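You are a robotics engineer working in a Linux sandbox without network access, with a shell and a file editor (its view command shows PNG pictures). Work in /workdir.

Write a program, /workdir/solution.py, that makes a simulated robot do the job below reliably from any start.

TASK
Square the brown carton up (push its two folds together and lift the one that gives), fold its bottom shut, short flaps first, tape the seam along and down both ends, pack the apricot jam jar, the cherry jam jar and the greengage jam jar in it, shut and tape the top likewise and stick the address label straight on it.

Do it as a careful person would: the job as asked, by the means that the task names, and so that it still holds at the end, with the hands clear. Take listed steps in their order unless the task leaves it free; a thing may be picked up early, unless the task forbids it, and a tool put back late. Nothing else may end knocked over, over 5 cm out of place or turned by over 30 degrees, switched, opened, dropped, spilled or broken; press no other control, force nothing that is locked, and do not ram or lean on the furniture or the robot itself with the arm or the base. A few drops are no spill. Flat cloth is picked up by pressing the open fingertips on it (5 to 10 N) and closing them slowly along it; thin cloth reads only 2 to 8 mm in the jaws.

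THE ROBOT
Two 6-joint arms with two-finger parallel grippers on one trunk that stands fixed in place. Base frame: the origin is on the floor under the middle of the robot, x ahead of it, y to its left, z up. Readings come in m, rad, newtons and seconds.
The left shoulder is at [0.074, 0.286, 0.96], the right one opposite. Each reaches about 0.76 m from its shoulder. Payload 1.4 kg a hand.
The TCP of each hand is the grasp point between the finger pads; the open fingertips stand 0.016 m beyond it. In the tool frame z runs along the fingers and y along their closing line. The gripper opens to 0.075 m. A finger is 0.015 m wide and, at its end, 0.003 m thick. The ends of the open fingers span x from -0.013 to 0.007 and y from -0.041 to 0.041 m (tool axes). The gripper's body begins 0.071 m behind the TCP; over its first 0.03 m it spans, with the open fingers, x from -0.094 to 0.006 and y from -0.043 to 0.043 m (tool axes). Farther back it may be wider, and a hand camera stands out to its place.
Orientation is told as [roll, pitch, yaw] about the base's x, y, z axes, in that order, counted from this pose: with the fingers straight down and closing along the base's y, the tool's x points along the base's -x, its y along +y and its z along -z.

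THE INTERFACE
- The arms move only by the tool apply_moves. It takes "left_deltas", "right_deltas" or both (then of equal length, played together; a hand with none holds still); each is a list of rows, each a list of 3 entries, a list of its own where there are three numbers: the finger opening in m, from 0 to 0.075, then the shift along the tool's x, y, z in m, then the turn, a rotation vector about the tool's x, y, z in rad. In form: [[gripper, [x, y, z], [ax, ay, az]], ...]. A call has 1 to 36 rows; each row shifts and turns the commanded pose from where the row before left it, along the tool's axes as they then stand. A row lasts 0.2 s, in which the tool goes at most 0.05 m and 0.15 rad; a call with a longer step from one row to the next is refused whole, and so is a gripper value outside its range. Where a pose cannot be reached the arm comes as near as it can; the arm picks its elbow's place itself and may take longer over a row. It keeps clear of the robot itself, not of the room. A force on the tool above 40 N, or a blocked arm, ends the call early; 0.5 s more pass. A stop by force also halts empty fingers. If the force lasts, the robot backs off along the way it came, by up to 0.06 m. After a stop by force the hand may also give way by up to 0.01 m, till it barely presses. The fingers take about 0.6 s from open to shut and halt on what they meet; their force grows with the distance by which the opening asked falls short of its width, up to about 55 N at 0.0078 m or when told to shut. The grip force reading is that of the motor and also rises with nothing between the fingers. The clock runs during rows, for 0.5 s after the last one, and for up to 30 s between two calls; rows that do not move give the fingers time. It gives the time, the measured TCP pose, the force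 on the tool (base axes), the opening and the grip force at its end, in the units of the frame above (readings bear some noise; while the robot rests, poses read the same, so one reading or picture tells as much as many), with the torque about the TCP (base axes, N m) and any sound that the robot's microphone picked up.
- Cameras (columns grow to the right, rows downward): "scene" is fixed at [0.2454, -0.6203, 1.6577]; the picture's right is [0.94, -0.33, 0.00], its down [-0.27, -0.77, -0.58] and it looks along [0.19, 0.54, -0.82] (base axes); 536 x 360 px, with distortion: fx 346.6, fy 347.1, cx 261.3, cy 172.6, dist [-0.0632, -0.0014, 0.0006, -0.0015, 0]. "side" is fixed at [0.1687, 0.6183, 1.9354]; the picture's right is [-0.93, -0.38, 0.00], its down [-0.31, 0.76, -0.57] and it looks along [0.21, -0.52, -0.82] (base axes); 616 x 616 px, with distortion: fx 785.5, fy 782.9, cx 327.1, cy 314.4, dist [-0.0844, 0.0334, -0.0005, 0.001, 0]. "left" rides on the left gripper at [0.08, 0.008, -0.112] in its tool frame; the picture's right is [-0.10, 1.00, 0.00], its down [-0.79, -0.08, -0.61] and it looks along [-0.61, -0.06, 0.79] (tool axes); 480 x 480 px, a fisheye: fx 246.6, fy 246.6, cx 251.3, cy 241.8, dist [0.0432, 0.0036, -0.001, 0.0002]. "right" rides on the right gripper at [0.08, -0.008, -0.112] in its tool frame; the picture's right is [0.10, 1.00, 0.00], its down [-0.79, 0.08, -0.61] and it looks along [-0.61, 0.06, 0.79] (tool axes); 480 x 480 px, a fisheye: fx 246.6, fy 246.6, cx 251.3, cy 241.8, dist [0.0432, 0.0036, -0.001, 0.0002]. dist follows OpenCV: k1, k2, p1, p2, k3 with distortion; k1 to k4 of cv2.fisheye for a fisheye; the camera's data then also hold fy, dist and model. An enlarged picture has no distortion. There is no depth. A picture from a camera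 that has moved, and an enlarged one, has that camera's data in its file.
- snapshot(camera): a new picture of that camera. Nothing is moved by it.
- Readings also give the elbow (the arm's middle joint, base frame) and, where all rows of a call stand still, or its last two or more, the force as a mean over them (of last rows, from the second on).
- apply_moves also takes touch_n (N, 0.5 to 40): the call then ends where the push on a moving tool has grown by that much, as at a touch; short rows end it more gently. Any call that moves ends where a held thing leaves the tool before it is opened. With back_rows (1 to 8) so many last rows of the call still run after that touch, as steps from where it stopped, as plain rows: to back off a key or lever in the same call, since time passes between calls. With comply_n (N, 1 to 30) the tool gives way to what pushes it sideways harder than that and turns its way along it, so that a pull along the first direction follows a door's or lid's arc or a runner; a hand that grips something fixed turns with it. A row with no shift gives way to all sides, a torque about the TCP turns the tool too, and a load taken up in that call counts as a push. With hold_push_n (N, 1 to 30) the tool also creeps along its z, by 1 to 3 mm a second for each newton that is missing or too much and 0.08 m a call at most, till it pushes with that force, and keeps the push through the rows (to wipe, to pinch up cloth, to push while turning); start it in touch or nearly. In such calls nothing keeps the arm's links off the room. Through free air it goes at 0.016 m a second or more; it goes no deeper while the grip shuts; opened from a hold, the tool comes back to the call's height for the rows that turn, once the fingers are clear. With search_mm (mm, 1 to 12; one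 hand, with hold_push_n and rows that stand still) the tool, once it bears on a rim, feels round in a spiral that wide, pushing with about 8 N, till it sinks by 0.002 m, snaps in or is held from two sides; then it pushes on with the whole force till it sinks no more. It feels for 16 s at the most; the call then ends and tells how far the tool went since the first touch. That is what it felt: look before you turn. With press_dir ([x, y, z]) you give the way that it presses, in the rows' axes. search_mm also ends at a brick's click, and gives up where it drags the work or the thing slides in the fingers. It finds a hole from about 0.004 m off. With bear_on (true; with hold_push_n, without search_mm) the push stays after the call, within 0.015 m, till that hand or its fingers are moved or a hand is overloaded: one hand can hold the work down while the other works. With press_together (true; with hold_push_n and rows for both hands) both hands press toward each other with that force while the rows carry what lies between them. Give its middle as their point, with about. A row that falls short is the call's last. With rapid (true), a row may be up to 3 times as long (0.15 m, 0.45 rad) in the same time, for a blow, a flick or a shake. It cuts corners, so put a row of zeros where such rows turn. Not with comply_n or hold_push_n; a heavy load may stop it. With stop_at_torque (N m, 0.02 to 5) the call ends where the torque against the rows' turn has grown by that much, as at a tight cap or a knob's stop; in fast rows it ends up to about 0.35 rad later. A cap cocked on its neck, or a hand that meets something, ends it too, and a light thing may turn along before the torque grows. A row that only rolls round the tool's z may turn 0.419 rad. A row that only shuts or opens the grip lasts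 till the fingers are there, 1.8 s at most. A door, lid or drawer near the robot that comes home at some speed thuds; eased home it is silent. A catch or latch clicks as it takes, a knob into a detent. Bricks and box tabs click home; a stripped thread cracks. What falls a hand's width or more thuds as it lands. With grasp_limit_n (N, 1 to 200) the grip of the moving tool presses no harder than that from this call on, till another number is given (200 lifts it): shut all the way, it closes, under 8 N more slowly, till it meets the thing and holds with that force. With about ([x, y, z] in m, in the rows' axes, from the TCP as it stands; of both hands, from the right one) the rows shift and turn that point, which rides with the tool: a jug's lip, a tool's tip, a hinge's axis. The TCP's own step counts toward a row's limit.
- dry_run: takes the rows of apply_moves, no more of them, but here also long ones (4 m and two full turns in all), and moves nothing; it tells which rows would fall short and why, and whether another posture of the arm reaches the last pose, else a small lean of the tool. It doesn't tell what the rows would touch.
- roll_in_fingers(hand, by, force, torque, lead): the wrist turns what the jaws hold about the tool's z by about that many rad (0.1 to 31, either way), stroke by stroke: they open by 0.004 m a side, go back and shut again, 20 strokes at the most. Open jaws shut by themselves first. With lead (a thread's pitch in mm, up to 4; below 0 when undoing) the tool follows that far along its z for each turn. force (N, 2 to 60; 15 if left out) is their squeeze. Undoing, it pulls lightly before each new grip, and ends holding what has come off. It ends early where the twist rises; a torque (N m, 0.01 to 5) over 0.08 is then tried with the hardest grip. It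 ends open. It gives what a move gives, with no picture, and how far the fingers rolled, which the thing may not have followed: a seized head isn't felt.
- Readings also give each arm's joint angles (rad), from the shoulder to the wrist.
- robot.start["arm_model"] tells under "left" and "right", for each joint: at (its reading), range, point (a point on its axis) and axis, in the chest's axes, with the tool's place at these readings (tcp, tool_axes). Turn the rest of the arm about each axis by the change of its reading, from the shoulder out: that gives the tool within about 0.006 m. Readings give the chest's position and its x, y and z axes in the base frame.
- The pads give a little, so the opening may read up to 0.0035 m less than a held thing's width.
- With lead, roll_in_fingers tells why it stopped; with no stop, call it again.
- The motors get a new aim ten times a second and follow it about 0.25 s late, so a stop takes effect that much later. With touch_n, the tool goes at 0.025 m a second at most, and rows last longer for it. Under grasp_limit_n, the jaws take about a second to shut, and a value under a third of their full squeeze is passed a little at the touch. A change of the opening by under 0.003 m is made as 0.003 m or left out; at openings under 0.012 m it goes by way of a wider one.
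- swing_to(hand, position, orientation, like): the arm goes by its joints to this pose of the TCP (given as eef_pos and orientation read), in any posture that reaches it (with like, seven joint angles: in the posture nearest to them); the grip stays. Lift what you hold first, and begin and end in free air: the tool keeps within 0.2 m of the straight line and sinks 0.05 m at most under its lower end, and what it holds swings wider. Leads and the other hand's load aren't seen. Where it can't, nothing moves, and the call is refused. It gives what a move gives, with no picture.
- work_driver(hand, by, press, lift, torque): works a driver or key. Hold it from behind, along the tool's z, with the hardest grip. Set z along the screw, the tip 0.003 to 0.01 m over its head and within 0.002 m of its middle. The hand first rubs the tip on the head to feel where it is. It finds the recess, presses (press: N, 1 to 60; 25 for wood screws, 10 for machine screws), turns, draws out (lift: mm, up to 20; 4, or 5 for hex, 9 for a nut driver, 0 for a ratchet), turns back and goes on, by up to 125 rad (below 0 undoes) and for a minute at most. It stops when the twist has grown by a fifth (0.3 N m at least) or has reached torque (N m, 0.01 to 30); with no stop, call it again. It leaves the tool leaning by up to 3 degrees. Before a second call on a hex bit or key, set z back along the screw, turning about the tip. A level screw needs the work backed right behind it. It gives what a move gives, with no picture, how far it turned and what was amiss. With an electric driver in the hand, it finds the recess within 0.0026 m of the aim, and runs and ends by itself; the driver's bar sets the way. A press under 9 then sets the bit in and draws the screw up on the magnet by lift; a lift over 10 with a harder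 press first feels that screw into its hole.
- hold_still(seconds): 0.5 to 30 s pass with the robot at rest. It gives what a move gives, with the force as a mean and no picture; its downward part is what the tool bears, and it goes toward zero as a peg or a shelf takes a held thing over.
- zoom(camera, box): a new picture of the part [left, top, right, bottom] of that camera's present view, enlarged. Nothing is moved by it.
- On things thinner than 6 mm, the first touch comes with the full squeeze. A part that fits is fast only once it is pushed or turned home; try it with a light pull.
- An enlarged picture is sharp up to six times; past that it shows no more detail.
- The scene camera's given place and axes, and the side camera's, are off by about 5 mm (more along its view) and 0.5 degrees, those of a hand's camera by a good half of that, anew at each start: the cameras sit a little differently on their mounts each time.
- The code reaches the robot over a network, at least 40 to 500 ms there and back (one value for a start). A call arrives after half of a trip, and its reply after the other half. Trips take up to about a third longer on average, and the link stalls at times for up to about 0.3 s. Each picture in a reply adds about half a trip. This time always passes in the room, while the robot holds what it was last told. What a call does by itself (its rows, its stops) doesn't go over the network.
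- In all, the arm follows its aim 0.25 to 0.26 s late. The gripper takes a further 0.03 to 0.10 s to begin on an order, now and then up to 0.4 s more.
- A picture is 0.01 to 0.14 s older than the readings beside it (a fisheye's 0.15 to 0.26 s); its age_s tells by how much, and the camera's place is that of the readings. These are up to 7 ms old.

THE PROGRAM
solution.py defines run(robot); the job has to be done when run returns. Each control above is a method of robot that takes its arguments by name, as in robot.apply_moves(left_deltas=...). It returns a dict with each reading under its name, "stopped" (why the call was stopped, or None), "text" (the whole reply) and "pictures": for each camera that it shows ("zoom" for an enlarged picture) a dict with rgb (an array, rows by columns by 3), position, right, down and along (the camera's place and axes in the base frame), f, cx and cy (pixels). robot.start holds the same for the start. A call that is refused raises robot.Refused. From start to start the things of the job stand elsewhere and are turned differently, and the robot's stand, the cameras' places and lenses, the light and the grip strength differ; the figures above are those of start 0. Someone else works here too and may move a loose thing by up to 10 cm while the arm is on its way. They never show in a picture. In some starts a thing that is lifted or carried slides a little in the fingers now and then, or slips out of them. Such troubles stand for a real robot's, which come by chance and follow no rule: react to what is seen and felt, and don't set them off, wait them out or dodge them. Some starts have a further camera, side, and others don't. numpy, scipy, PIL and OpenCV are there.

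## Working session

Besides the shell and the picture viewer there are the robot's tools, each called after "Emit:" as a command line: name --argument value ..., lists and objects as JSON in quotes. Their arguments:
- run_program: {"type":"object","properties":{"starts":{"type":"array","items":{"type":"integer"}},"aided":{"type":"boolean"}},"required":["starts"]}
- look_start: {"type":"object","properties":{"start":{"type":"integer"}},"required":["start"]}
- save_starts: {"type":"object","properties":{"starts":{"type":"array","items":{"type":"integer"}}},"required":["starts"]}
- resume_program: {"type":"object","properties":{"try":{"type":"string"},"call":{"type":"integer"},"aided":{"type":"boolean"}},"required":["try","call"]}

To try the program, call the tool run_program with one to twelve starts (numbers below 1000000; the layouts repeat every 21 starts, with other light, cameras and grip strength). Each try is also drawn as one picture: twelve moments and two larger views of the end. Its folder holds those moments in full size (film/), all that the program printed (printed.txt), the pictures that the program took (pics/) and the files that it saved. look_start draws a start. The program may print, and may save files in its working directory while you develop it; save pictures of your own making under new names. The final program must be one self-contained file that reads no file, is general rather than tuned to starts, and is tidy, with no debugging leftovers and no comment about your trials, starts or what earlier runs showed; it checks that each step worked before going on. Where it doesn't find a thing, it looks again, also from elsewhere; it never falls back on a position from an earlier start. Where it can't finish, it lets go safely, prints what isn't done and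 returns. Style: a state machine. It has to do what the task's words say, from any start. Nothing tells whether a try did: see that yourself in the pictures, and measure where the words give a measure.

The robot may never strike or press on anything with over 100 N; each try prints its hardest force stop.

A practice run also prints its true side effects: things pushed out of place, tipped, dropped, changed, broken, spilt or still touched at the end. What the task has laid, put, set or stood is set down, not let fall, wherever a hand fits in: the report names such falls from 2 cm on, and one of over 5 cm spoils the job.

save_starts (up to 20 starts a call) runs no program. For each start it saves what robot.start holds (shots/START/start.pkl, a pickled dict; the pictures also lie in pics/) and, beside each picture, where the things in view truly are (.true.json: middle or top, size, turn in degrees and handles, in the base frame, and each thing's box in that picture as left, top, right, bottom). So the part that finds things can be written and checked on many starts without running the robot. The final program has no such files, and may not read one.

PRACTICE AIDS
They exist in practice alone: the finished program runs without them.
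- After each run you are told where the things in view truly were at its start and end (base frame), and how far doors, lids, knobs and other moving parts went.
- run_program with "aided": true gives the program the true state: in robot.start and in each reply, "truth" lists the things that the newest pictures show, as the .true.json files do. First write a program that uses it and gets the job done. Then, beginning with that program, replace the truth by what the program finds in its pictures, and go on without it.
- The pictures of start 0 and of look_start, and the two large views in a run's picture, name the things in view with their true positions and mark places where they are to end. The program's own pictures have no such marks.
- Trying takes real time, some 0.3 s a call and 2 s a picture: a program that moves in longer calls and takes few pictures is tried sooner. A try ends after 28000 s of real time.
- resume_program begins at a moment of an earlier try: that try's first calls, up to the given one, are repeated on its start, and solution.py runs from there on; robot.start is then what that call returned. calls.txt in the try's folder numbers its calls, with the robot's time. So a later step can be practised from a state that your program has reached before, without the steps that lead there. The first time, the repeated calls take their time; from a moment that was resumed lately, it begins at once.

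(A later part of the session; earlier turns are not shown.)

View /tmp/m.png

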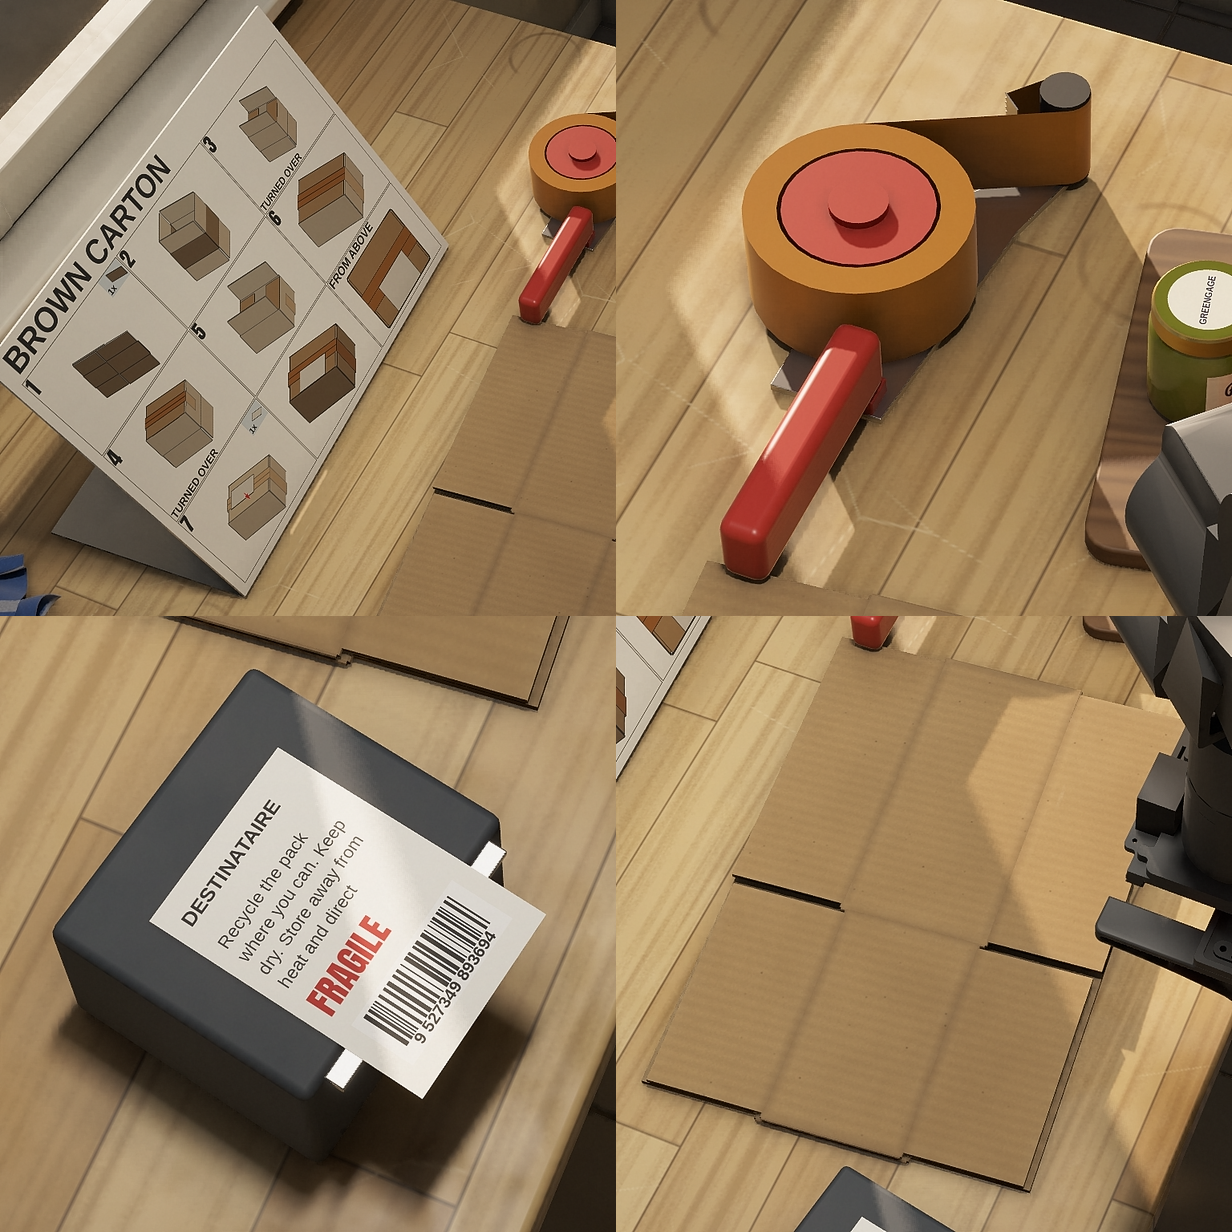

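```bash
cd /workdir; cat > solution.py <<'E'
from PIL import Image
def run(robot):
    for n,(cam,box) in enumerate([('side',[0,160,130,310]),('side',[60,110,220,270]),('side',[40,280,170,410]),('side',[120,180,230,330]),('side',[295,140,345,190])]):
        r=robot.zoom(camera=cam,box=box)
        p=r['pictures']['zoom']
        Image.fromarray(p['rgb']).save(f'z{n}.png')
E
python3 - <<'E'
import cv2,numpy as np
a=cv2.imread('/workdir/runs/002_start0/z0.png')
src=np.float32([[-28,352],[258,8],[448,246],[244,596]])
H=cv2.getPerspectiveTransform(src,np.float32([[0,0],[1100,0],[1100,1000],[0,1000]]))
cv2.imwrite('/tmp/m.png',cv2.warpPerspective(a,H,(1100,1000),flags=cv2.INTER_CUBIC))
E
```

```text
(no output)
```

View /tmp/m.png

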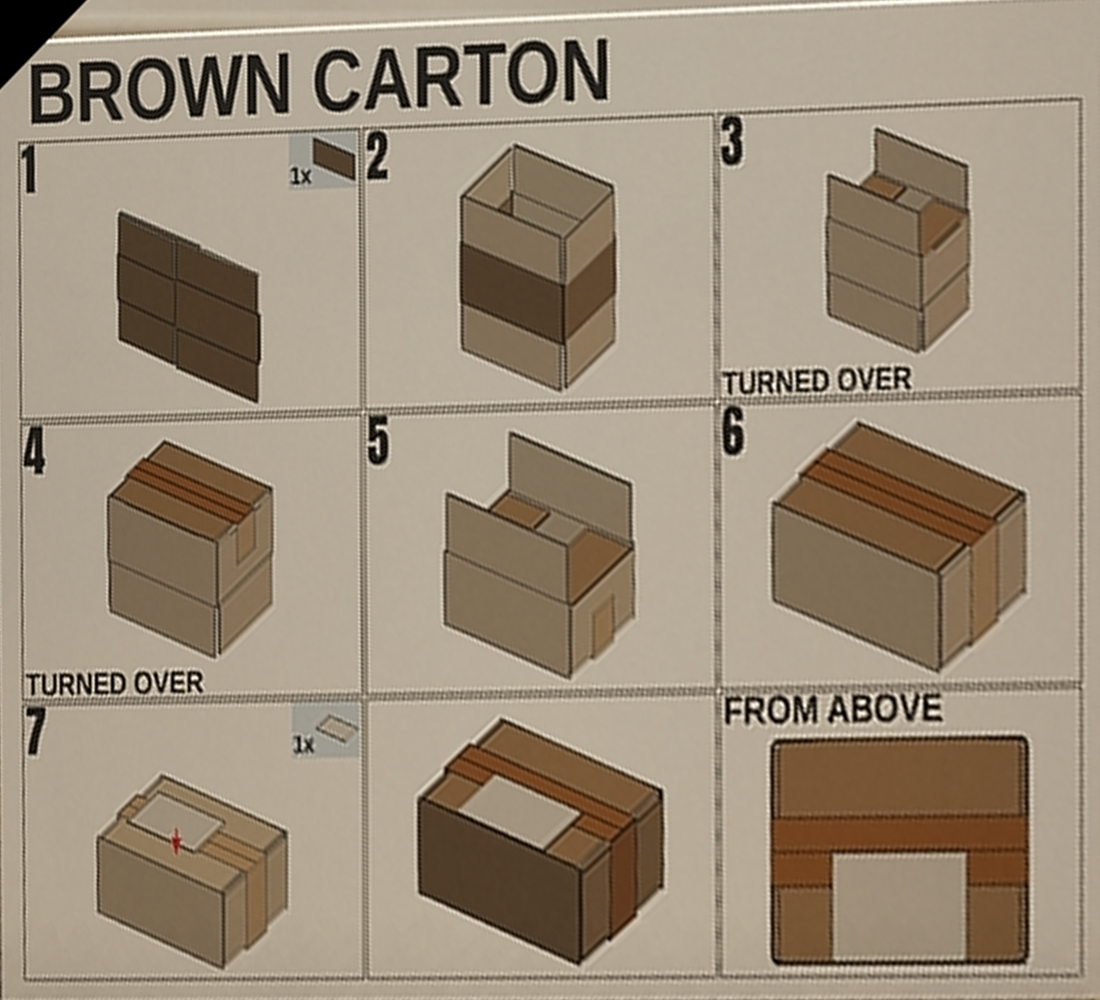

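```bash
mkdir -p /workdir/dev; cd /workdir/dev; cat > kin.py <<'E'
import math, time
import numpy as np
import cv2
from scipy.spatial.transform import Rotation as Rot

def vec(*a): return np.array(a, float)
def unit(v):
    v = np.asarray(v, float); return v / (np.linalg.norm(v) + 1e-12)
def norm(v): return float(np.linalg.norm(v))
def rotv(v): return Rot.from_rotvec(v).as_matrix()
def logr(R): return Rot.from_matrix(R).as_rotvec()
def rx(a): return rotv([a, 0, 0])
def ry(a): return rotv([0, a, 0])
def rz(a): return rotv([0, 0, a])
rad = math.radians
deg = math.degrees
X, Y, Z = np.eye(3)
DOWN = np.diag([-1., 1, -1])
def from_rpy(o): return Rot.from_euler('xyz', o).as_matrix() @ DOWN
def to_rpy(R): return Rot.from_matrix(R @ DOWN).as_euler('xyz')
def frame(z, x=None, y=None):
    z = unit(z)
    if x is not None:
        x = unit(np.asarray(x, float) - np.dot(x, z) * z); y = np.cross(z, x)
    else:
        y = unit(np.asarray(y, float) - np.dot(y, z) * z); x = np.cross(y, z)
    return np.column_stack([x, y, z])

BASE = {'left': vec(.06, .3, .96), 'right': vec(.06, -.3, .96)}
LO = vec(-2.58, -1.535, .035, -1.535, .035, -2.059)
HI = vec(3.01, 2.059, 3.054, 1.535, 3.106, 2.059)
UP, FORE, BEND, L4, L5, OFF = .264, .2523, .2403, .074, .167, .044
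def ik(hand, p, R):
    sg = 1 if hand == 'right' else -1
    w = p - OFF * R[:, 0] - L5 * R[:, 2] - BASE[hand]
    az = math.atan2(w[1], w[0])
    f, l = vec(math.cos(az), math.sin(az), 0), vec(-math.sin(az), math.cos(az), 0)
    z = R[:, 2]
    pitch = math.atan2(z @ f, z[2]) % (2 * math.pi)
    side = math.asin(np.clip(z @ l, -1, 1))
    a5 = -math.cos(pitch) * f + math.sin(pitch) * Z
    roll = math.atan2(np.cross(-a5, R[:, 0]) @ z, -a5 @ R[:, 0])
    r, h = w @ f - .02 - L4 * math.sin(pitch), w[2] - L4 * math.cos(pitch)
    d = math.hypot(r, h)
    c = (d * d - UP * UP - FORE * FORE) / (2 * UP * FORE)
    e = math.acos(np.clip(c, -1, 1))
    q2 = math.atan2(r, h) - math.atan2(FORE * math.sin(e), UP + FORE * math.cos(e))
    q3 = e + BEND
    q = vec(sg * az, q2, q3, pitch - q2 - q3, math.pi / 2 + sg * side, sg * roll)
    return q, UP + FORE - d
def margin(hand, p, R):
    q, slack = ik(hand, p, R)
    return min(np.min(q - LO), np.min(HI - q), slack * 8)
def fk(hand, q):
    sg = 1 if hand == 'right' else -1
    az = sg * q[0]
    f, l = vec(math.cos(az), math.sin(az), 0), vec(-math.sin(az), math.cos(az), 0)
    d = lambda a: math.sin(a) * f + math.cos(a) * Z
    sh = BASE[hand] + .02 * f
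    el = sh + UP * d(q[1]); j4 = el + FORE * d(q[1] + q[2] - BEND)
    pitch = q[1] + q[2] + q[3]
    w = j4 + L4 * d(pitch)
    side = sg * (q[4] - math.pi / 2)
    z = math.cos(side) * d(pitch) + math.sin(side) * l
    a5 = -math.cos(pitch) * f + math.sin(pitch) * Z
    R = frame(z, x=rotv(z * sg * q[5]) @ -a5)
    return w + L5 * z + OFF * R[:, 0], R, [sh, el, j4, w]
E
python3 - <<'E'
import sys; sys.path.insert(0,'/workdir/dev')
from kin import *
import pickle
np.set_printoptions(precision=4,suppress=True)
d=pickle.load(open('/workdir/shots/0/start.pkl','rb'))
def mfk(m,q7):
    p=np.array(m['tcp']);R=np.array(m['tool_axes']).T
    for i in reversed(range(7)):
        if i==2: continue
        Q=rotv(np.array(m['axis'][i])*(q7[i]-m['at'][i])); c=np.array(m['point'][i])
        p=c+Q@(p-c);R=Q@R
    return p+vec(0,0,.96),R
rng=np.random.default_rng(0)
for h in('left','right'):
    m=d['arm_model'][h]
    for k in range(4):
        q7=np.array(m['at'])+rng.uniform(-.6,.6,7)*(k>0); q7[2]=0
        p,R=mfk(m,q7); q=np.delete(q7,2)
        p2,R2,_=fk(h,q)
        print(h,p2-p,logr(R2.T@R),ik(h,p,R)[0]-q)
for s in range(20):
    d=pickle.load(open(f'/workdir/shots/{s}/start.pkl','rb'))
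    print(s,d['left_eef_pos'],d['right_eef_pos'],d['chest position'],d['arm_model']['left']['point'][0],list(d['pictures']),d['pictures']['scene']['position'],d['pictures']['scene']['f'])
E
```

```text
left [-0.0022 -0.0025 -0.0001] [-0.015  -0.0137 -0.    ] [ 0.0001 -0.     -0.0026  0.0027 -0.0203  0.0002]
left [-0.1223 -0.0715  0.0061] [-0.8634 -0.1596 -0.0001] [ 0.0009 -0.0013 -0.0009  0.0026 -0.8782  0.0011]
left [ 0.0243  0.0131 -0.0016] [ 0.1627  0.0291 -0.    ] [-0.0002 -0.0008 -0.0016  0.0024  0.1654 -0.0001]
left [-0.0487 -0.1839  0.0472] [-0.3018 -1.1754 -0.0001] [ 0.0013  0.     -0.0021  0.0031 -1.2133  0.0016]
right [ 0.0017  0.0017 -0.0011] [ 0.0106  0.0102 -0.    ] [ 0.0001 -0.0004 -0.0022  0.0026 -0.0147  0.0001]
right [ 0.025   0.0184 -0.0071] [ 0.1029  0.1554 -0.    ] [ 0.0004 -0.0009 -0.0021  0.003  -0.1863  0.0003]
right [ 0.0327  0.0398 -0.0136] [ 0.0915  0.2965 -0.0001] [ 0.0006 -0.0013 -0.0017  0.003  -0.3104  0.0005]
right [-0.0201 -0.0596  0.0142] [-0.1399 -0.3518 -0.0001] [-0.0004 -0.0018 -0.0012  0.0031  0.3785 -0.0005]
0 [0.267, 0.0648, 0.9935] [0.2165, -0.5023, 0.9602] [-0.0001, 0.0, 0.96] [0.06, 0.3, -0.0409] ['scene', 'right', 'left', 'side'] [ 0.2454 -0.6203  1.6577] 346.6
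1 [0.2602, 0.4624, 0.9919] [0.3156, -0.1004, 0.9629] [-0.0001, -0.0001, 0.96] [0.06, 0.3, -0.0409] ['scene', 'right', 'left', 'side'] [ 0.6944 -0.4731  1.6449] 372.5
2 [0.3111, 0.121, 0.963] [0.262, -0.4669, 0.9605] [-0.0001, -0.0001, 0.96] [0.06, 0.3, -0.0409] ['scene', 'right', 'left', 'side'] [ 0.1572 -0.7421  1.9821] 471.7
3 [0.2694, 0.0444, 0.9645] [0.3372, -0.2662, 0.9619] [0.0, 0.0, 0.96] [0.06, 0.3, -0.0409] ['scene', 'right', 'left', 'side'] [0.3738 0.5927 1.6286] 370.3
4 [0.2605, 0.0849, 1.018] [0.3006, -0.1444, 0.9901] [-0.0002, 0.0001, 0.9597] [0.06, 0.3, -0.0409] ['scene', 'right', 'left', 'side'] [0.1176 0.6668 1.445 ] 471.7
5 [0.2485, 0.4745, 0.9605] [0.3128, -0.115, 0.9622] [0.0, -0.0, 0.9599] [0.06, 0.3, -0.0409] ['scene', 'right', 'left', 'side'] [ 0.7903 -0.532   1.5284] 372.1
6 [0.3126, 0.1117, 0.9638] [0.2369, -0.4954, 1.0086] [-0.0, 0.0002, 0.9599] [0.06, 0.3, -0.0409] ['scene', 'right', 'left', 'side'] [0.5957 0.6467 1.4632] 406.0
7 [0.2656, 0.0551, 0.9851] [0.2362, -0.4967, 0.9606] [0.0001, 0.0, 0.9599] [0.06, 0.3, -0.0409] ['scene', 'right', 'left', 'side'] [0.6401 0.5292 1.598 ] 370.1
8 [0.2965, 0.1508, 1.0272] [0.3055, -0.129, 0.9629] [-0.0, 0.0, 0.96] [0.06, 0.3, -0.0409] ['scene', 'right', 'left', 'side'] [0.0184 0.7962 1.4079] 471.7
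9 [0.2868, 0.4246, 0.9597] [0.2324, -0.4984, 0.9606] [0.0, -0.0, 0.9601] [0.06, 0.3, -0.0409] ['scene', 'right', 'left', 'side'] [0.7383 0.7324 1.4508] 436.9
10 [0.2677, 0.4567, 1.0087] [0.2588, -0.4687, 0.9944] [-0.0, -0.0, 0.9601] [0.06, 0.3, -0.0409] ['scene', 'right', 'left', 'side'] [1.0527 0.4692 1.5598] 399.5
11 [0.2899, 0.4156, 0.9612] [0.3372, -0.2035, 0.9624] [0.0, -0.0001, 0.9601] [0.06, 0.3, -0.0409] ['scene', 'right', 'left', 'side'] [0.5743 0.7084 1.4769] 444.6
12 [0.2832, 0.4264, 0.9608] [0.3503, -0.1808, 0.9625] [-0.0, -0.0, 0.9599] [0.06, 0.3, -0.0409] ['scene', 'right', 'left', 'side'] [ 0.7844 -0.8994  1.7753] 471.7
13 [0.2916, 0.4135, 0.959] [0.322, -0.2269, 0.9618] [0.0001, 0.0002, 0.96] [0.06, 0.3, -0.0409] ['scene', 'right', 'left', 'side'] [0.0703 0.344  1.6947] 442.3
14 [0.2973, 0.4002, 0.9592] [0.3519, -0.3029, 0.9625] [-0.0, -0.0001, 0.96] [0.06, 0.3, -0.0409] ['scene', 'right', 'left', 'side'] [0.0681 0.3639 1.665 ] 447.9
15 [0.2638, 0.4581, 0.9596] [0.301, -0.1394, 0.9622] [-0.0001, -0.0001, 0.9601] [0.06, 0.3, -0.0409] ['scene', 'right', 'left', 'side'] [0.639  0.5624 1.6406] 371.9
16 [0.2883, 0.4158, 0.9833] [0.2247, -0.5036, 0.9925] [0.0, 0.0, 0.96] [0.06, 0.3, -0.0409] ['scene', 'right', 'left', 'side'] [0.6799 0.6979 1.499 ] 417.0
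17 [0.3047, 0.1307, 0.9636] [0.3065, -0.13, 0.9626] [-0.0002, 0.0002, 0.96] [0.06, 0.3, -0.0409] ['scene', 'right', 'left', 'side'] [-0.2618  0.9187  1.5274] 471.7
18 [0.2667, 0.0455, 0.9635] [0.3202, -0.2308, 0.9617] [0.0001, -0.0, 0.96] [0.06, 0.3, -0.0409] ['scene', 'right', 'left', 'side'] [0.3818 1.0439 1.5696] 471.7
19 [0.269, 0.0507, 0.9642] [0.2043, -0.5124, 1.001] [-0.0001, 0.0001, 0.9601] [0.06, 0.3, -0.0409] ['scene', 'right', 'left', 'side'] [-0.2463  0.7701  1.6365] 471.7
```

```bash
cd /workdir/dev; sed -i 's|math.pi / 2 + sg \* side, sg \* roll|math.pi / 2 - sg * side, sg * roll|; s|side = sg \* (q\[4\] - math.pi / 2)|side = -sg * (q[4] - math.pi / 2)|' kin.py
cat > bot0.py <<'E'

import pickle, json
from PIL import Image
np.set_printoptions(precision=4, suppress=True, linewidth=160)
HANDS = ('left', 'right')
class Bot:
    def __init__(s, robot):
        s.r = robot; s.last = robot.start; s.n = 0
        s.cmd = {h: s.pose(h) for h in HANDS}
        s.grip = {h: min(.075, s.last[h + '_grip_width']) for h in HANDS}
    def pose(s, h): return vec(*s.last[h + '_eef_pos']), from_rpy(s.last[h + '_orientation'])
    def force(s, h): return vec(*s.last[h + '_contact_force'])
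    def q(s, h): return np.delete(s.last[h + '_joint angles'], 2)
    def take(s, r):
        s.last = r; s.n += 1
        return r
    def rows(s, ways, step=.03, turn=.12, **kw):
        """ways: hand -> list of (p,R,grip), equal length; interpolated."""
        out = {h: [] for h in ways}
        cur = {h: (*s.cmd[h], s.grip[h]) for h in ways}
        for k in range(len(next(iter(ways.values())))):
            n = 1
            for h in ways:
                p, R, g = ways[h][k]
                n = max(n, math.ceil(norm(p - cur[h][0]) / step - 1e-6), math.ceil(norm(logr(cur[h][1].T @ R)) / turn - 1e-6))
            for h in ways:
                p, R, g = ways[h][k]; p0, R0, g0 = cur[h]
                if g is None: g = g0
                w = logr(R0.T @ R)
                for i in range(1, n + 1):
                    out[h].append((p0 + (p - p0) * i / n, R0 @ rotv(w * i / n), g))
                cur[h] = (p, R, g)
        total = len(next(iter(out.values())))
        for a in range(0, total, 36):
            args = {}
            for h in out:
                p0, R0 = s.cmd[h]; rows = []
                for p, R, g in out[h][a:a + 36]:
                    rows.append([float(g), (R0.T @ (p - p0)).tolist(), logr(R0.T @ R).tolist()]); p0, R0 = p, R
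                args[h + '_deltas'] = rows
                s.cmd[h] = (p0, R0); s.grip[h] = g
            r = s.take(s.r.apply_moves(**args, **kw))
            if r['stopped']:
                print('STOP', r['stopped'])
                for h in out: s.cmd[h] = s.pose(h)
                break
        return r
    def go(s, h, p=None, R=None, g=None, **kw):
        p = s.cmd[h][0] if p is None else np.array(p, float); R = s.cmd[h][1] if R is None else R
        return s.rows({h: [(p, R, g)]}, **kw)
    def show(s, tag, *hs):
        for h in hs or HANDS:
            p, R = s.pose(h)
            print(tag, h[0], 'p', p, 'err mm', np.round((p - s.cmd[h][0]) * 1e3, 1), 'deg', np.round(np.degrees(logr(R @ s.cmd[h][1].T)), 1), 'F', s.force(h), 'w', s.last[h + '_grip_width'], s.last[h + '_finger_force'])
    def snap(s, cam, name, box=None):
        r = s.r.zoom(camera=cam, box=box) if box else s.r.snapshot(camera=cam)
        p = r['pictures']['zoom' if box else cam]
        Image.fromarray(p['rgb']).save(name + '.png'); pickle.dump((p, r.get('truth'), {k: v for k, v in s.last.items() if k != 'pictures'}), open(name + '.pkl', 'wb'))
        s.truth = {t['name']: t for t in (r.get('truth') or [])} if isinstance(r.get('truth'), list) else r.get('truth')
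        return p
E
cat > e1.py <<'E'
def run(robot):
    b = Bot(robot)
    print(type(robot.start['truth']), str(robot.start['truth'])[:200])
    t=time.time()
    r = b.go('left', vec(.3,.3,1.0))
    print(r['text']); print(list(r), list(r['pictures']), time.time()-t)
    b.show('a')
    for i in range(3):
        b.go('left'); b.show('still','left')
    b.go('left', vec(.3,.3,1.02)); b.show('up','left')
    b.go('left', vec(.3,.3,1.0)); b.show('down','left')
    b.go('left', vec(.32,.3,1.0)); b.show('fwd','left')
    b.go('left', vec(.3,.3,1.0)); b.show('back','left')
    b.go('left', vec(.45,.3,.95)); b.show('far','left')
    b.go('left'); b.show('far','left')
    b.go('right', vec(.45,-.4,1.0)); 
    b.go('right', vec(.62,-.4,.92), ry(-.6)@DOWN); b.show('r','right')
    print(b.q('right'), ik('right',*b.pose('right')))
    b.snap('right','a0'); b.snap('side','a1')
    b.snap('right','a2',[140,120,380,360])
    b.snap('side','a3',[240,0,420,180])
    print(time.time()-t)
E
cat > mk.sh <<'E'
#!/bin/bash
cd /workdir/dev; cat "$@" > /workdir/solution.py; python3 -m py_compile /workdir/solution.py && echo ok
E
cat > mont.py <<'E'
import sys,cv2,numpy as np,glob
# mont.py cols height files...
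cols=int(sys.argv[1]);H=int(sys.argv[2]);ims=[]
for f in sys.argv[3:]:
    a=cv2.imread(f)
    if a is None: print('missing',f); continue
    a=cv2.resize(a,(int(a.shape[1]*H/a.shape[0]),H),interpolation=cv2.INTER_AREA if a.shape[0]>H else cv2.INTER_CUBIC)
    cv2.putText(a,f.split('/')[-1][:-4],(3,14),0,.5,(0,255,0),1);ims.append(a)
rows=[np.hstack(ims[i:i+cols]) for i in range(0,len(ims),cols)]
W=max(r.shape[1] for r in rows)
cv2.imwrite('/tmp/m.png',np.vstack([np.pad(r,((0,0),(0,W-r.shape[1]),(0,0))) for r in rows]))
E
chmod +x mk.sh; ./mk.sh kin.py bot0.py e1.py
```

```text
ok
```

Emit:
run_program --starts '[0]' --aided true

```text
start 0: the program ran to its end; ended at 17 s after 16 calls; force stops 0; side effects: none; picture: runs/003_start0/film.png
truly, at the start (base frame, m): brown carton middle [0.526, 0.044, 0.742], turned -85.0 degrees; apricot jam jar middle [0.411, -0.336, 0.782], turned -78.0 degrees; brown carton inside top [0.484, 0.04, 0.819], turned -85.0 degrees; cherry jam jar middle [0.433, -0.443, 0.782], turned -78.0 degrees; greengage jam jar middle [0.505, -0.372, 0.782], turned -78.0 degrees; address label middle [0.41, 0.26, 0.815], turned -100.0 degrees; brown carton left bottom flap middle [0.441, 0.066, 0.749], turned to 0.0 degrees (shut 90.0, open 0.0); brown carton front bottom flap middle [0.44, 0.036, 0.742], turned to 0.0 degrees (shut 90.0, open 0.0); label feeder middle [0.436, 0.255, 0.777], turned -100.0 degrees; jam board middle [0.461, -0.381, 0.746], turned -78.0 degrees; brown carton back bottom flap middle [0.454, -0.113, 0.751], turned to 0.0 degrees (shut 90.0, open 0.0); brown carton left wall middle [0.523, 0.074, 0.749], turned to 2.0 degrees (shut 90.0, open 0.0); brown carton right bottom flap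 middle [0.46, -0.143, 0.744], turned to -0.0 degrees (shut 90.0, open 0.0); brown carton back wall middle [0.54, -0.106, 0.751], turned to 178.0 degrees (shut 90.0, open 0.0); brown carton left top flap middle [0.605, 0.081, 0.749], turned to 0.0 degrees (shut 90.0, open 0.0); brown carton front top flap middle [0.612, 0.052, 0.742], turned to 0.0 degrees (shut 90.0, open 0.0)
truly, at the end (base frame, m): apricot jam jar middle [0.411, -0.336, 0.782], turned -78.0 degrees; brown carton inside top [0.484, 0.04, 0.819], turned -85.0 degrees; cherry jam jar middle [0.433, -0.443, 0.782], turned -78.0 degrees; greengage jam jar middle [0.505, -0.372, 0.782], turned -78.0 degrees; address label middle [0.41, 0.26, 0.815], turned -100.0 degrees; label feeder middle [0.436, 0.255, 0.777], turned -100.0 degrees; red tape gun middle [0.67, -0.344, 0.769], turned -90.0 degrees; jam board middle [0.461, -0.381, 0.746], turned -78.0 degrees; brown carton left bottom flap middle [0.441, 0.066, 0.749], turned to 0.0 degrees (shut 90.0, open 0.0); brown carton left wall middle [0.523, 0.074, 0.749], turned to 2.0 degrees (shut 90.0, open 0.0); brown carton left top flap middle [0.605, 0.081, 0.749], turned to 0.0 degrees (shut 90.0, open 0.0); brown carton front bottom flap middle [0.44, 0.036, 0.742], turned to 0.0 degrees (shut 90.0, open 0.0); brown carton right wall middle [0.543, -0.136, 0.744], turned to 2.0 degrees (shut 90.0, open 0.0); brown carton right top flap middle [0.625, -0.128, 0.744], turned to -0.0 degrees (shut 90.0, open 0.0); brown carton right bottom flap middle [0.46, -0.143, 0.744], turned to -0.0 degrees (shut 90.0, open 0.0); brown carton front top flap middle [0.612, 0.052, 0.742], turned to 0.0 degrees (shut 90.0, open 0.0)
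truly, parts that move: brown carton left bottom flap turns from 90 (shut) to 0 (open) degrees: 0 at the start, 0 to 0 on the way, 0 at the end; brown carton front bottom flap turns from 90 (shut) to 0 (open) degrees: 0 at the start, 0 to 0 on the way, 0 at the end; brown carton back bottom flap turns from 90 (shut) to 0 (open) degrees: 0 at the start, 0 to 0 on the way, 0 at the end; brown carton left wall turns from 90 (shut) to 0 (open) degrees: 2 at the start, 2 to 2 on the way, 2 at the end; brown carton right bottom flap turns from 90 (shut) to 0 (open) degrees: -0 at the start, -0 to -0 on the way, -0 at the end; brown carton back wall turns from 90 (shut) to 0 (open) degrees: 178 at the start, 178 to 178 on the way, 178 at the end; brown carton left top flap turns from 90 (shut) to 0 (open) degrees: 0 at the start, 0 to 0 on the way, 0 at the end; brown carton front top flap turns from 90 (shut) to 0 (open) degrees: 0 at the start, 0 to 0 on the way, 0 at the end
03, 0.06]
left_grip_width: 0.0751
left_finger_force: 0.0
left_joint angles: [0.002, 0.058, 0.0, 1.703, 1.391, 1.588, 0.023]
left_elbow: [0.095, 0.3002, 1.2241]
right_eef_pos: [0.2165, -0.5023, 0.9602]
right_orientation: [-0.005, 0.005, -0.014]
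right_contact_force: [0.2, 0.0, 0.3]
right_ft_torque: [0.02, 0.0, 0.01]
right_grip_width: 0.0751
right_finger_force: 0.0
right_joint angles: [-0.787, 0.054, 0.0, 1.85, 1.237, 1.578, -0.771]
right_elbow: [0.0839, -0.3241, 1.224]
left joints allow a turn about the tool's z of: [2.094, -2.094]
chest position: [-0.0001, 0.0, 0.96]
chest axes: [[1.0, 0.0, 0.0], [0.0, 1.0, 0.0], [0.0, 0.0, 1.0]]
['stopped', 'text', 'clock', 'left_eef_pos', 'left_orientation', 'left_contact_force', 'left_ft_torque', 'left_grip_width', 'left_finger_force', 'left_joint angles', 'left_elbow', 'right_eef_pos', 'right_orientation', 'right_contact_force', 'right_ft_torque', 'right_grip_width', 'right_finger_force', 'right_joint angles', 'right_elbow', "left joints allow a turn about the tool's z of", 'chest position', 'chest axes', 'truth', 'pictures'] [] 3.2375307083129883
a l p [0.3007 0.3013 0.9961] err mm [ 0.7  1.3 -3.9] deg [0.9 1.4 2. ] F [ 0.7 -0.4 -0.3] w 0.0751 0.0
a r p [ 0.2165 -0.5023  0.9602] err mm [0. 0. 0.] deg [0. 0. 0.] F [0.2 0.  0.3] w 0.0751 0.0
still l p [0.3004 0.303  0.9962] err mm [ 0.4  3.  -3.8] deg [0.8 1.4 0.8] F [ 1.9 -0.2  0.1] w 0.0751 0.0
still l p [0.3004 0.303  0.9962] err mm [ 0.4  3.  -3.8] deg [0.8 1.4 0.8] F [1.2 0.1 1.3] w 0.0751 0.1
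still l p [0.3004 0.303  0.9962] err mm [ 0.4  3.  -3.8] deg [0.8 1.4 0.8] F [ 1.3 -0.7 -0.3] w 0.0751 0.1
up l p [0.3046 0.3034 1.0118] err mm [ 4.6  3.4 -8.2] deg [0.7 0.1 0.8] F [ 0.4  0.2 -0.4] w 0.0751 0.0
down l p [0.2987 0.3031 1.0002] err mm [-1.3  3.1  0.2] deg [0.8 1.8 0.7] F [2.  0.  0.2] w 0.0751 0.0
fwd l p [0.3168 0.303  1.0011] err mm [-3.2  3.   1.1] deg [0.8 0.4 0.8] F [-0.8 -0.3  0.1] w 0.0751 0.1
back l p [0.3036 0.3029 0.9984] err mm [ 3.6  2.9 -1.6] deg [0.8 1.  0.6] F [2.1 0.1 0.5] w 0.0751 0.1
far l p [0.4521 0.3034 0.9507] err mm [2.1 3.4 0.7] deg [ 0.7 -1.4  0.7] F [-1.7  0.2 -0.8] w 0.0751 0.1
far l p [0.4493 0.3039 0.9516] err mm [-0.7  3.9  1.6] deg [ 0.8 -0.7  0.7] F [-3.4 -0.7 -0.7] w 0.0751 0.1
r r p [ 0.5769 -0.4225  0.9217] err mm [-43.1 -22.5   1.7] deg [-1.5  0.7 -0.1] F [0.5 0.1 0.4] w 0.0751 0.0
[-0.251  0.67   1.222  0.67   1.456 -0.222] (array([-0.251 ,  0.6693,  1.2215,  0.6723,  1.4547, -0.222 ]), 0.06086382488519215)
33.18327260017395
```

```bash
cd /workdir/dev; head -c 1500 ../runs/003_start0/printed.txt; python3 - <<'E'
from kin import *
np.set_printoptions(precision=3,suppress=True)
print(ik('right',vec(.45,-.4,1.0),DOWN)); print(ik('left',vec(.45,.3,.95),DOWN)); print(ik('right',vec(.62,-.4,.92), ry(-.6)@DOWN))
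E
python3 mont.py 2 600 ../runs/003_start0/a?.png
```

```text
<class 'list'> [{'name': 'brown carton', 'centre': [0.526, 0.044, 0.742], 'size': [0.21, 0.096, 0.004], 'yaw': -85.0, 'tilt': 0, 'foot_top_z': [0.74, 0.744]}, {'name': 'apricot jam jar', 'centre': [0.411, -0.336, 0.
clock: 2.2
left_eef_pos: [0.3007, 0.3013, 0.9961]
left_orientation: [0.017, 0.011, 0.019]
left_contact_force: [0.7, -0.4, -0.3]
left_ft_torque: [-0.03, 0.03, 0.06]
left_grip_width: 0.0751
left_finger_force: 0.0
left_joint angles: [0.002, 0.058, 0.0, 1.703, 1.391, 1.588, 0.023]
left_elbow: [0.095, 0.3002, 1.2241]
right_eef_pos: [0.2165, -0.5023, 0.9602]
right_orientation: [-0.005, 0.005, -0.014]
right_contact_force: [0.2, 0.0, 0.3]
right_ft_torque: [0.02, 0.0, 0.01]
right_grip_width: 0.0751
right_finger_force: 0.0
right_joint angles: [-0.787, 0.054, 0.0, 1.85, 1.237, 1.578, -0.771]
right_elbow: [0.0839, -0.3241, 1.224]
left joints allow a turn about the tool's z of: [2.094, -2.094]
chest position: [-0.0001, 0.0, 0.96]
chest axes: [[1.0, 0.0, 0.0], [0.0, 1.0, 0.0], [0.0, 0.0, 1.0]]
['stopped', 'text', 'clock', 'left_eef_pos', 'left_orientation', 'left_contact_force', 'left_ft_torque', 'left_grip_width', 'left_finger_force', 'left_joint angles', 'left_elbow', 'right_eef_pos', 'right_orientation', 'right_contact_force', 'right_ft_torque', 'right_grip_width', 'right_finger_force', 'right_joint angles', 'right_elbow', "left joints allow a turn about the tool's z of", 'chest position', 'chest axes', 'truth', 'pictures'] [] 3.2375307083129883
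a l p [0.3007 0.3013 0.9961] (array([-0.226,  0.832,  0.558,  1.752,  1.571, -0.226]), 0.00649402729389692)
(array([-0.   ,  0.664,  1.055,  1.422,  1.571, -0.   ]), 0.04221456466160023)
(array([-0.197,  0.851,  0.92 ,  0.78 ,  1.46 , -0.163]), 0.029484264571560892)
```

View /tmp/m.png

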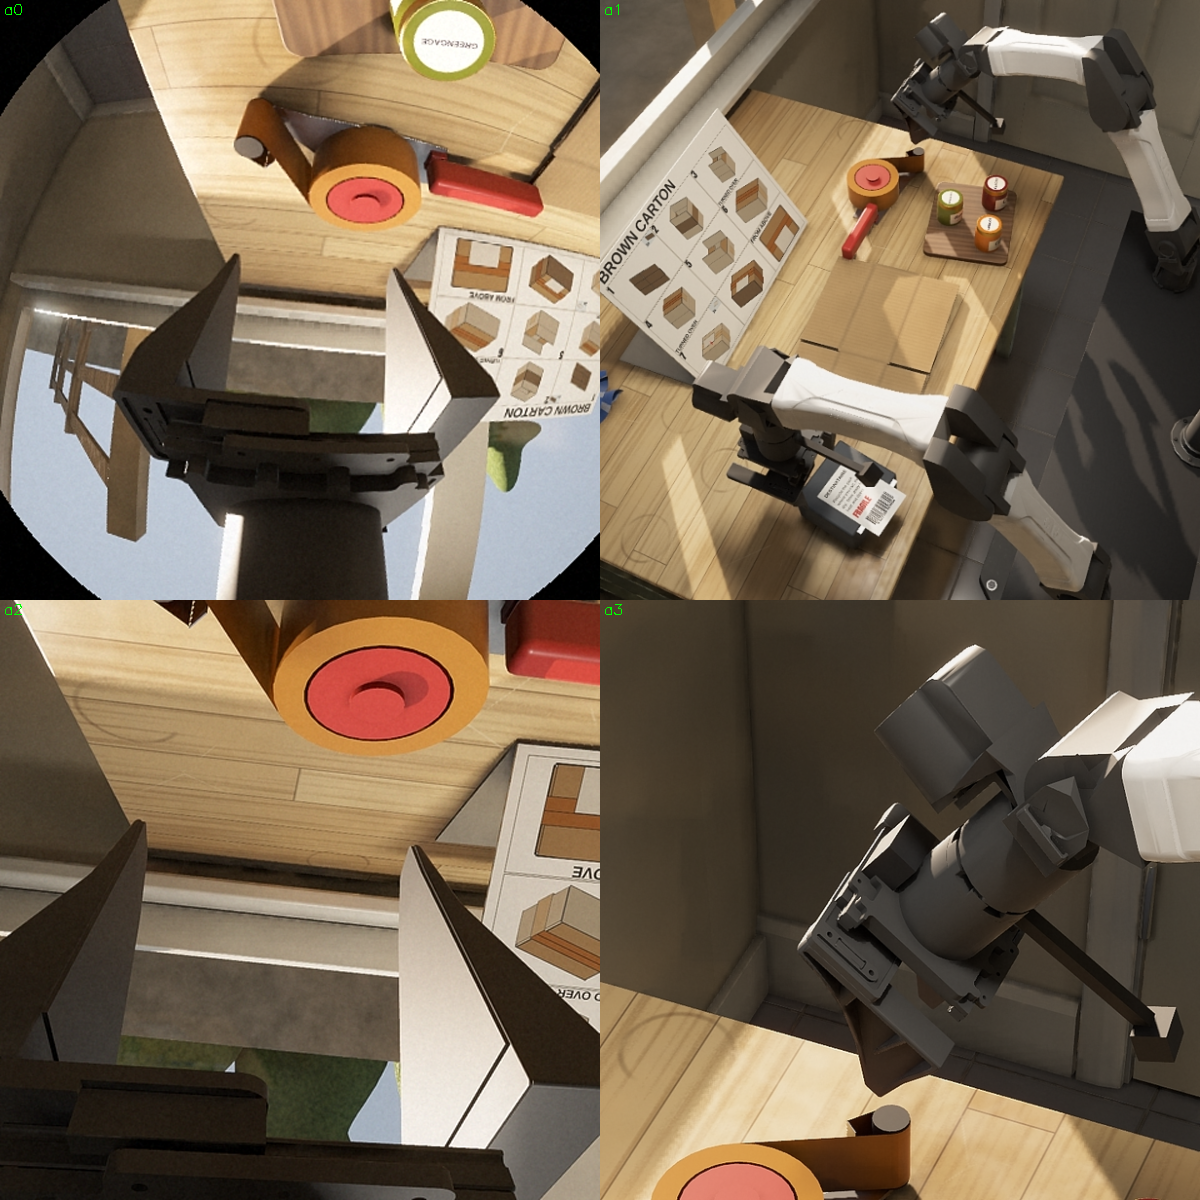

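```bash
cd /workdir/dev; cat >> bot0.py <<'E'
def project(cam, P):
    P = np.asarray(P, float); d = P - cam['position']
    x, y, z = d @ cam['right'], d @ cam['down'], d @ cam['along']
    k = cam.get('dist')
    if cam.get('model') == 'fisheye':
        r = np.hypot(x, y) + 1e-12; t = np.arctan2(r, z); t2 = t * t
        s = t * (1 + t2 * (k[0] + t2 * (k[1] + t2 * (k[2] + t2 * k[3])))) / r
        u, v = x * s, y * s
    else:
        u, v = x / z, y / z
        if k is not None:
            r2 = u * u + v * v; s = 1 + r2 * (k[0] + r2 * (k[1] + r2 * k[4]))
            u, v = u * s + 2 * k[2] * u * v + k[3] * (r2 + 2 * u * u), v * s + k[2] * (r2 + 2 * v * v) + 2 * k[3] * u * v
    return np.stack([cam['cx'] + cam['f'] * u, cam['cy'] + cam.get('fy', cam['f']) * v], -1)
def zoomat(b, cam, P, size, name):
    c = b.r.start['pictures'][cam] if cam in b.r.start.get('pictures', {}) else b.cams[cam]
    u, v = project(c, P); h = size / 2 * c['f'] / norm(P - c['position'])
    H, W = c['rgb'].shape[:2]
    box = [int(max(0, u - h * W / H)), int(max(0, v - h)), int(min(W, u + h * W / H)), int(min(H, v + h))]
    return b.snap(cam, name, box)
E
cat > e1.py <<'E'
def run(robot):
    b = Bot(robot)
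    c = robot.start['pictures']['side']
    P = vec(.40,.15,1.05); a = unit(P-c['position'])
    b.go('left', vec(.3,.2,1.0))
    # view along y of tool
    R = frame(np.cross(a, vec(0,1,0))*-1, y=a)
    if R[0,2]<0: R = frame(-R[:,2], y=a)
    for nm,RR in (('g0',frame(vec(1,0,.2), y=a)),('g1',frame(vec(1,0,.2), y=a)@rz(1.2)),('g2',frame(vec(1,0,.2), y=a)@rz(-1.57))):
        P = vec(.55,.2,1.1)
        print(nm, ik('left',P,RR), margin('left',P,RR))
        if margin('left',P,RR)<0: continue
        b.go('left', P, RR); b.show(nm,'left')
        zoomat(b,'side',P-RR[:,2]*.06-RR[:,0]*.02,.24,nm)
    b.go('left',g=0); b.go('left')
    zoomat(b,'side',P-RR[:,2]*.06-RR[:,0]*.02,.24,'g3')
    b.snap('left','g4')
    b.go('right', vec(.40,-.45,.95), ry(-.3)@DOWN)
    b.go('right', vec(.66,-.47,.86), ry(-.75)@DOWN); b.show('r','right')
    b.snap('right','h0'); 
    b.snap('right','h1',[130,40,290,200])
    zoomat(b,'scene',vec(.63,-.47,.77),.17,'h2')
    print(b.truth.get('red tape gun'))
E
./mk.sh kin.py bot0.py e1.py
```

```text
ok
```

Emit:
run_program --starts '[0]' --aided true

```text
start 0: the program ran to its end; ended at 19 s after 14 calls; force stops 0; side effects: none; picture: runs/004_start0/film.png
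truly, at the start (base frame, m): brown carton middle [0.526, 0.044, 0.742], turned -85.0 degrees; apricot jam jar middle [0.411, -0.336, 0.782], turned -78.0 degrees; brown carton inside top [0.484, 0.04, 0.819], turned -85.0 degrees; cherry jam jar middle [0.433, -0.443, 0.782], turned -78.0 degrees; greengage jam jar middle [0.505, -0.372, 0.782], turned -78.0 degrees; address label middle [0.41, 0.26, 0.815], turned -100.0 degrees; brown carton left bottom flap middle [0.441, 0.066, 0.749], turned to 0.0 degrees (shut 90.0, open 0.0); brown carton front bottom flap middle [0.44, 0.036, 0.742], turned to 0.0 degrees (shut 90.0, open 0.0); label feeder middle [0.436, 0.255, 0.777], turned -100.0 degrees; jam board middle [0.461, -0.381, 0.746], turned -78.0 degrees; brown carton back bottom flap middle [0.454, -0.113, 0.751], turned to 0.0 degrees (shut 90.0, open 0.0); brown carton left wall middle [0.523, 0.074, 0.749], turned to 2.0 degrees (shut 90.0, open 0.0); brown carton right bottom flap middle [0.46, -0.143, 0.744], turned to -0.0 degrees (shut 90.0, open 0.0); brown carton back wall middle [0.54, -0.106, 0.751], turned to 178.0 degrees (shut 90.0, open 0.0); brown carton left top flap middle [0.605, 0.081, 0.749], turned to 0.0 degrees (shut 90.0, open 0.0); brown carton front top flap middle [0.612, 0.052, 0.742], turned to 0.0 degrees (shut 90.0, open 0.0)
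truly, at the end (base frame, m): brown carton middle [0.526, 0.044, 0.742], turned -85.0 degrees; apricot jam jar middle [0.411, -0.336, 0.782], turned -78.0 degrees; brown carton inside top [0.484, 0.04, 0.819], turned -85.0 degrees; cherry jam jar middle [0.433, -0.443, 0.782], turned -78.0 degrees; greengage jam jar middle [0.505, -0.372, 0.782], turned -78.0 degrees; address label middle [0.41, 0.26, 0.815], turned -100.0 degrees; red tape gun middle [0.67, -0.344, 0.769], turned -90.0 degrees; jam board middle [0.461, -0.381, 0.746], turned -78.0 degrees; label feeder middle [0.436, 0.255, 0.777], turned -100.0 degrees; brown carton left wall middle [0.523, 0.074, 0.749], turned to 2.0 degrees (shut 90.0, open 0.0); brown carton left top flap middle [0.605, 0.081, 0.749], turned to 0.0 degrees (shut 90.0, open 0.0); brown carton right top flap middle [0.625, -0.128, 0.744], turned to -0.0 degrees (shut 90.0, open 0.0); brown carton left bottom flap middle [0.441, 0.066, 0.749], turned to 0.0 degrees (shut 90.0, open 0.0); brown carton front top flap middle [0.612, 0.052, 0.742], turned to 0.0 degrees (shut 90.0, open 0.0); brown carton back top flap middle [0.626, -0.098, 0.751], turned to 0.2 degrees (shut 90.0, open 0.0); brown carton front bottom flap middle [0.44, 0.036, 0.742], turned to 0.0 degrees (shut 90.0, open 0.0)
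truly, parts that move: brown carton left bottom flap turns from 90 (shut) to 0 (open) degrees: 0 at the start, 0 to 0 on the way, 0 at the end; brown carton front bottom flap turns from 90 (shut) to 0 (open) degrees: 0 at the start, 0 to 0 on the way, 0 at the end; brown carton back bottom flap turns from 90 (shut) to 0 (open) degrees: 0 at the start, 0 to 0 on the way, 0 at the end; brown carton left wall turns from 90 (shut) to 0 (open) degrees: 2 at the start, 2 to 2 on the way, 2 at the end; brown carton right bottom flap turns from 90 (shut) to 0 (open) degrees: -0 at the start, -0 to -0 on the way, -0 at the end; brown carton back wall turns from 90 (shut) to 0 (open) degrees: 178 at the start, 178 to 178 on the way, 178 at the end; brown carton left top flap turns from 90 (shut) to 0 (open) degrees: 0 at the start, 0 to 0 on the way, 0 at the end; brown carton front top flap turns from 90 (shut) to 0 (open) degrees: 0 at the start, 0 to 0 on the way, 0 at the end
g0 (array([ 0.1822,  0.2629,  2.3546, -1.2473,  1.7495,  2.0084]), 0.262409927173512) 0.05064655156750186
g0 l p [0.5475 0.1946 1.0865] err mm [ -2.5  -5.4 -13.5] deg [ 2.6  2.9 -1.8] F [-0.4  0.4  0.6] w 0.0751 0.1
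g1 (array([ 0.2064,  0.0992,  2.3078, -1.0378,  1.7731,  0.8034]), 0.25197382944193963) 0.49719310684100537
g1 l p [0.5496 0.1987 1.0857] err mm [ -0.4  -1.3 -14.3] deg [-2.1  0.9 -1. ] F [ 1.1  1.  -1.6] w 0.0751 0.1
g2 (array([ 0.3451,  0.3815,  2.2919, -1.3119,  1.9089, -2.7391]), 0.24844931574874196) -0.6800915570051087
r r p [ 0.6494 -0.4753  0.8594] err mm [-10.6  -5.3  -0.6] deg [-1.   1.4 -0.4] F [-3.5  0.7 -0.8] w 0.0751 0.1
{'name': 'red tape gun', 'centre': [0.67, -0.344, 0.769], 'size': [0.307, 0.125, 0.058], 'yaw': -90.0, 'tilt': 0, 'foot_top_z': [0.74, 0.798], 'handles': [[0.653, -0.251, 0.769]]}
```

```bash
cd /workdir/dev; python3 mont.py 3 480 ../runs/004_start0/{g0,g1,g4,h0,h1,h2}.png
```

```text
(no output)
```

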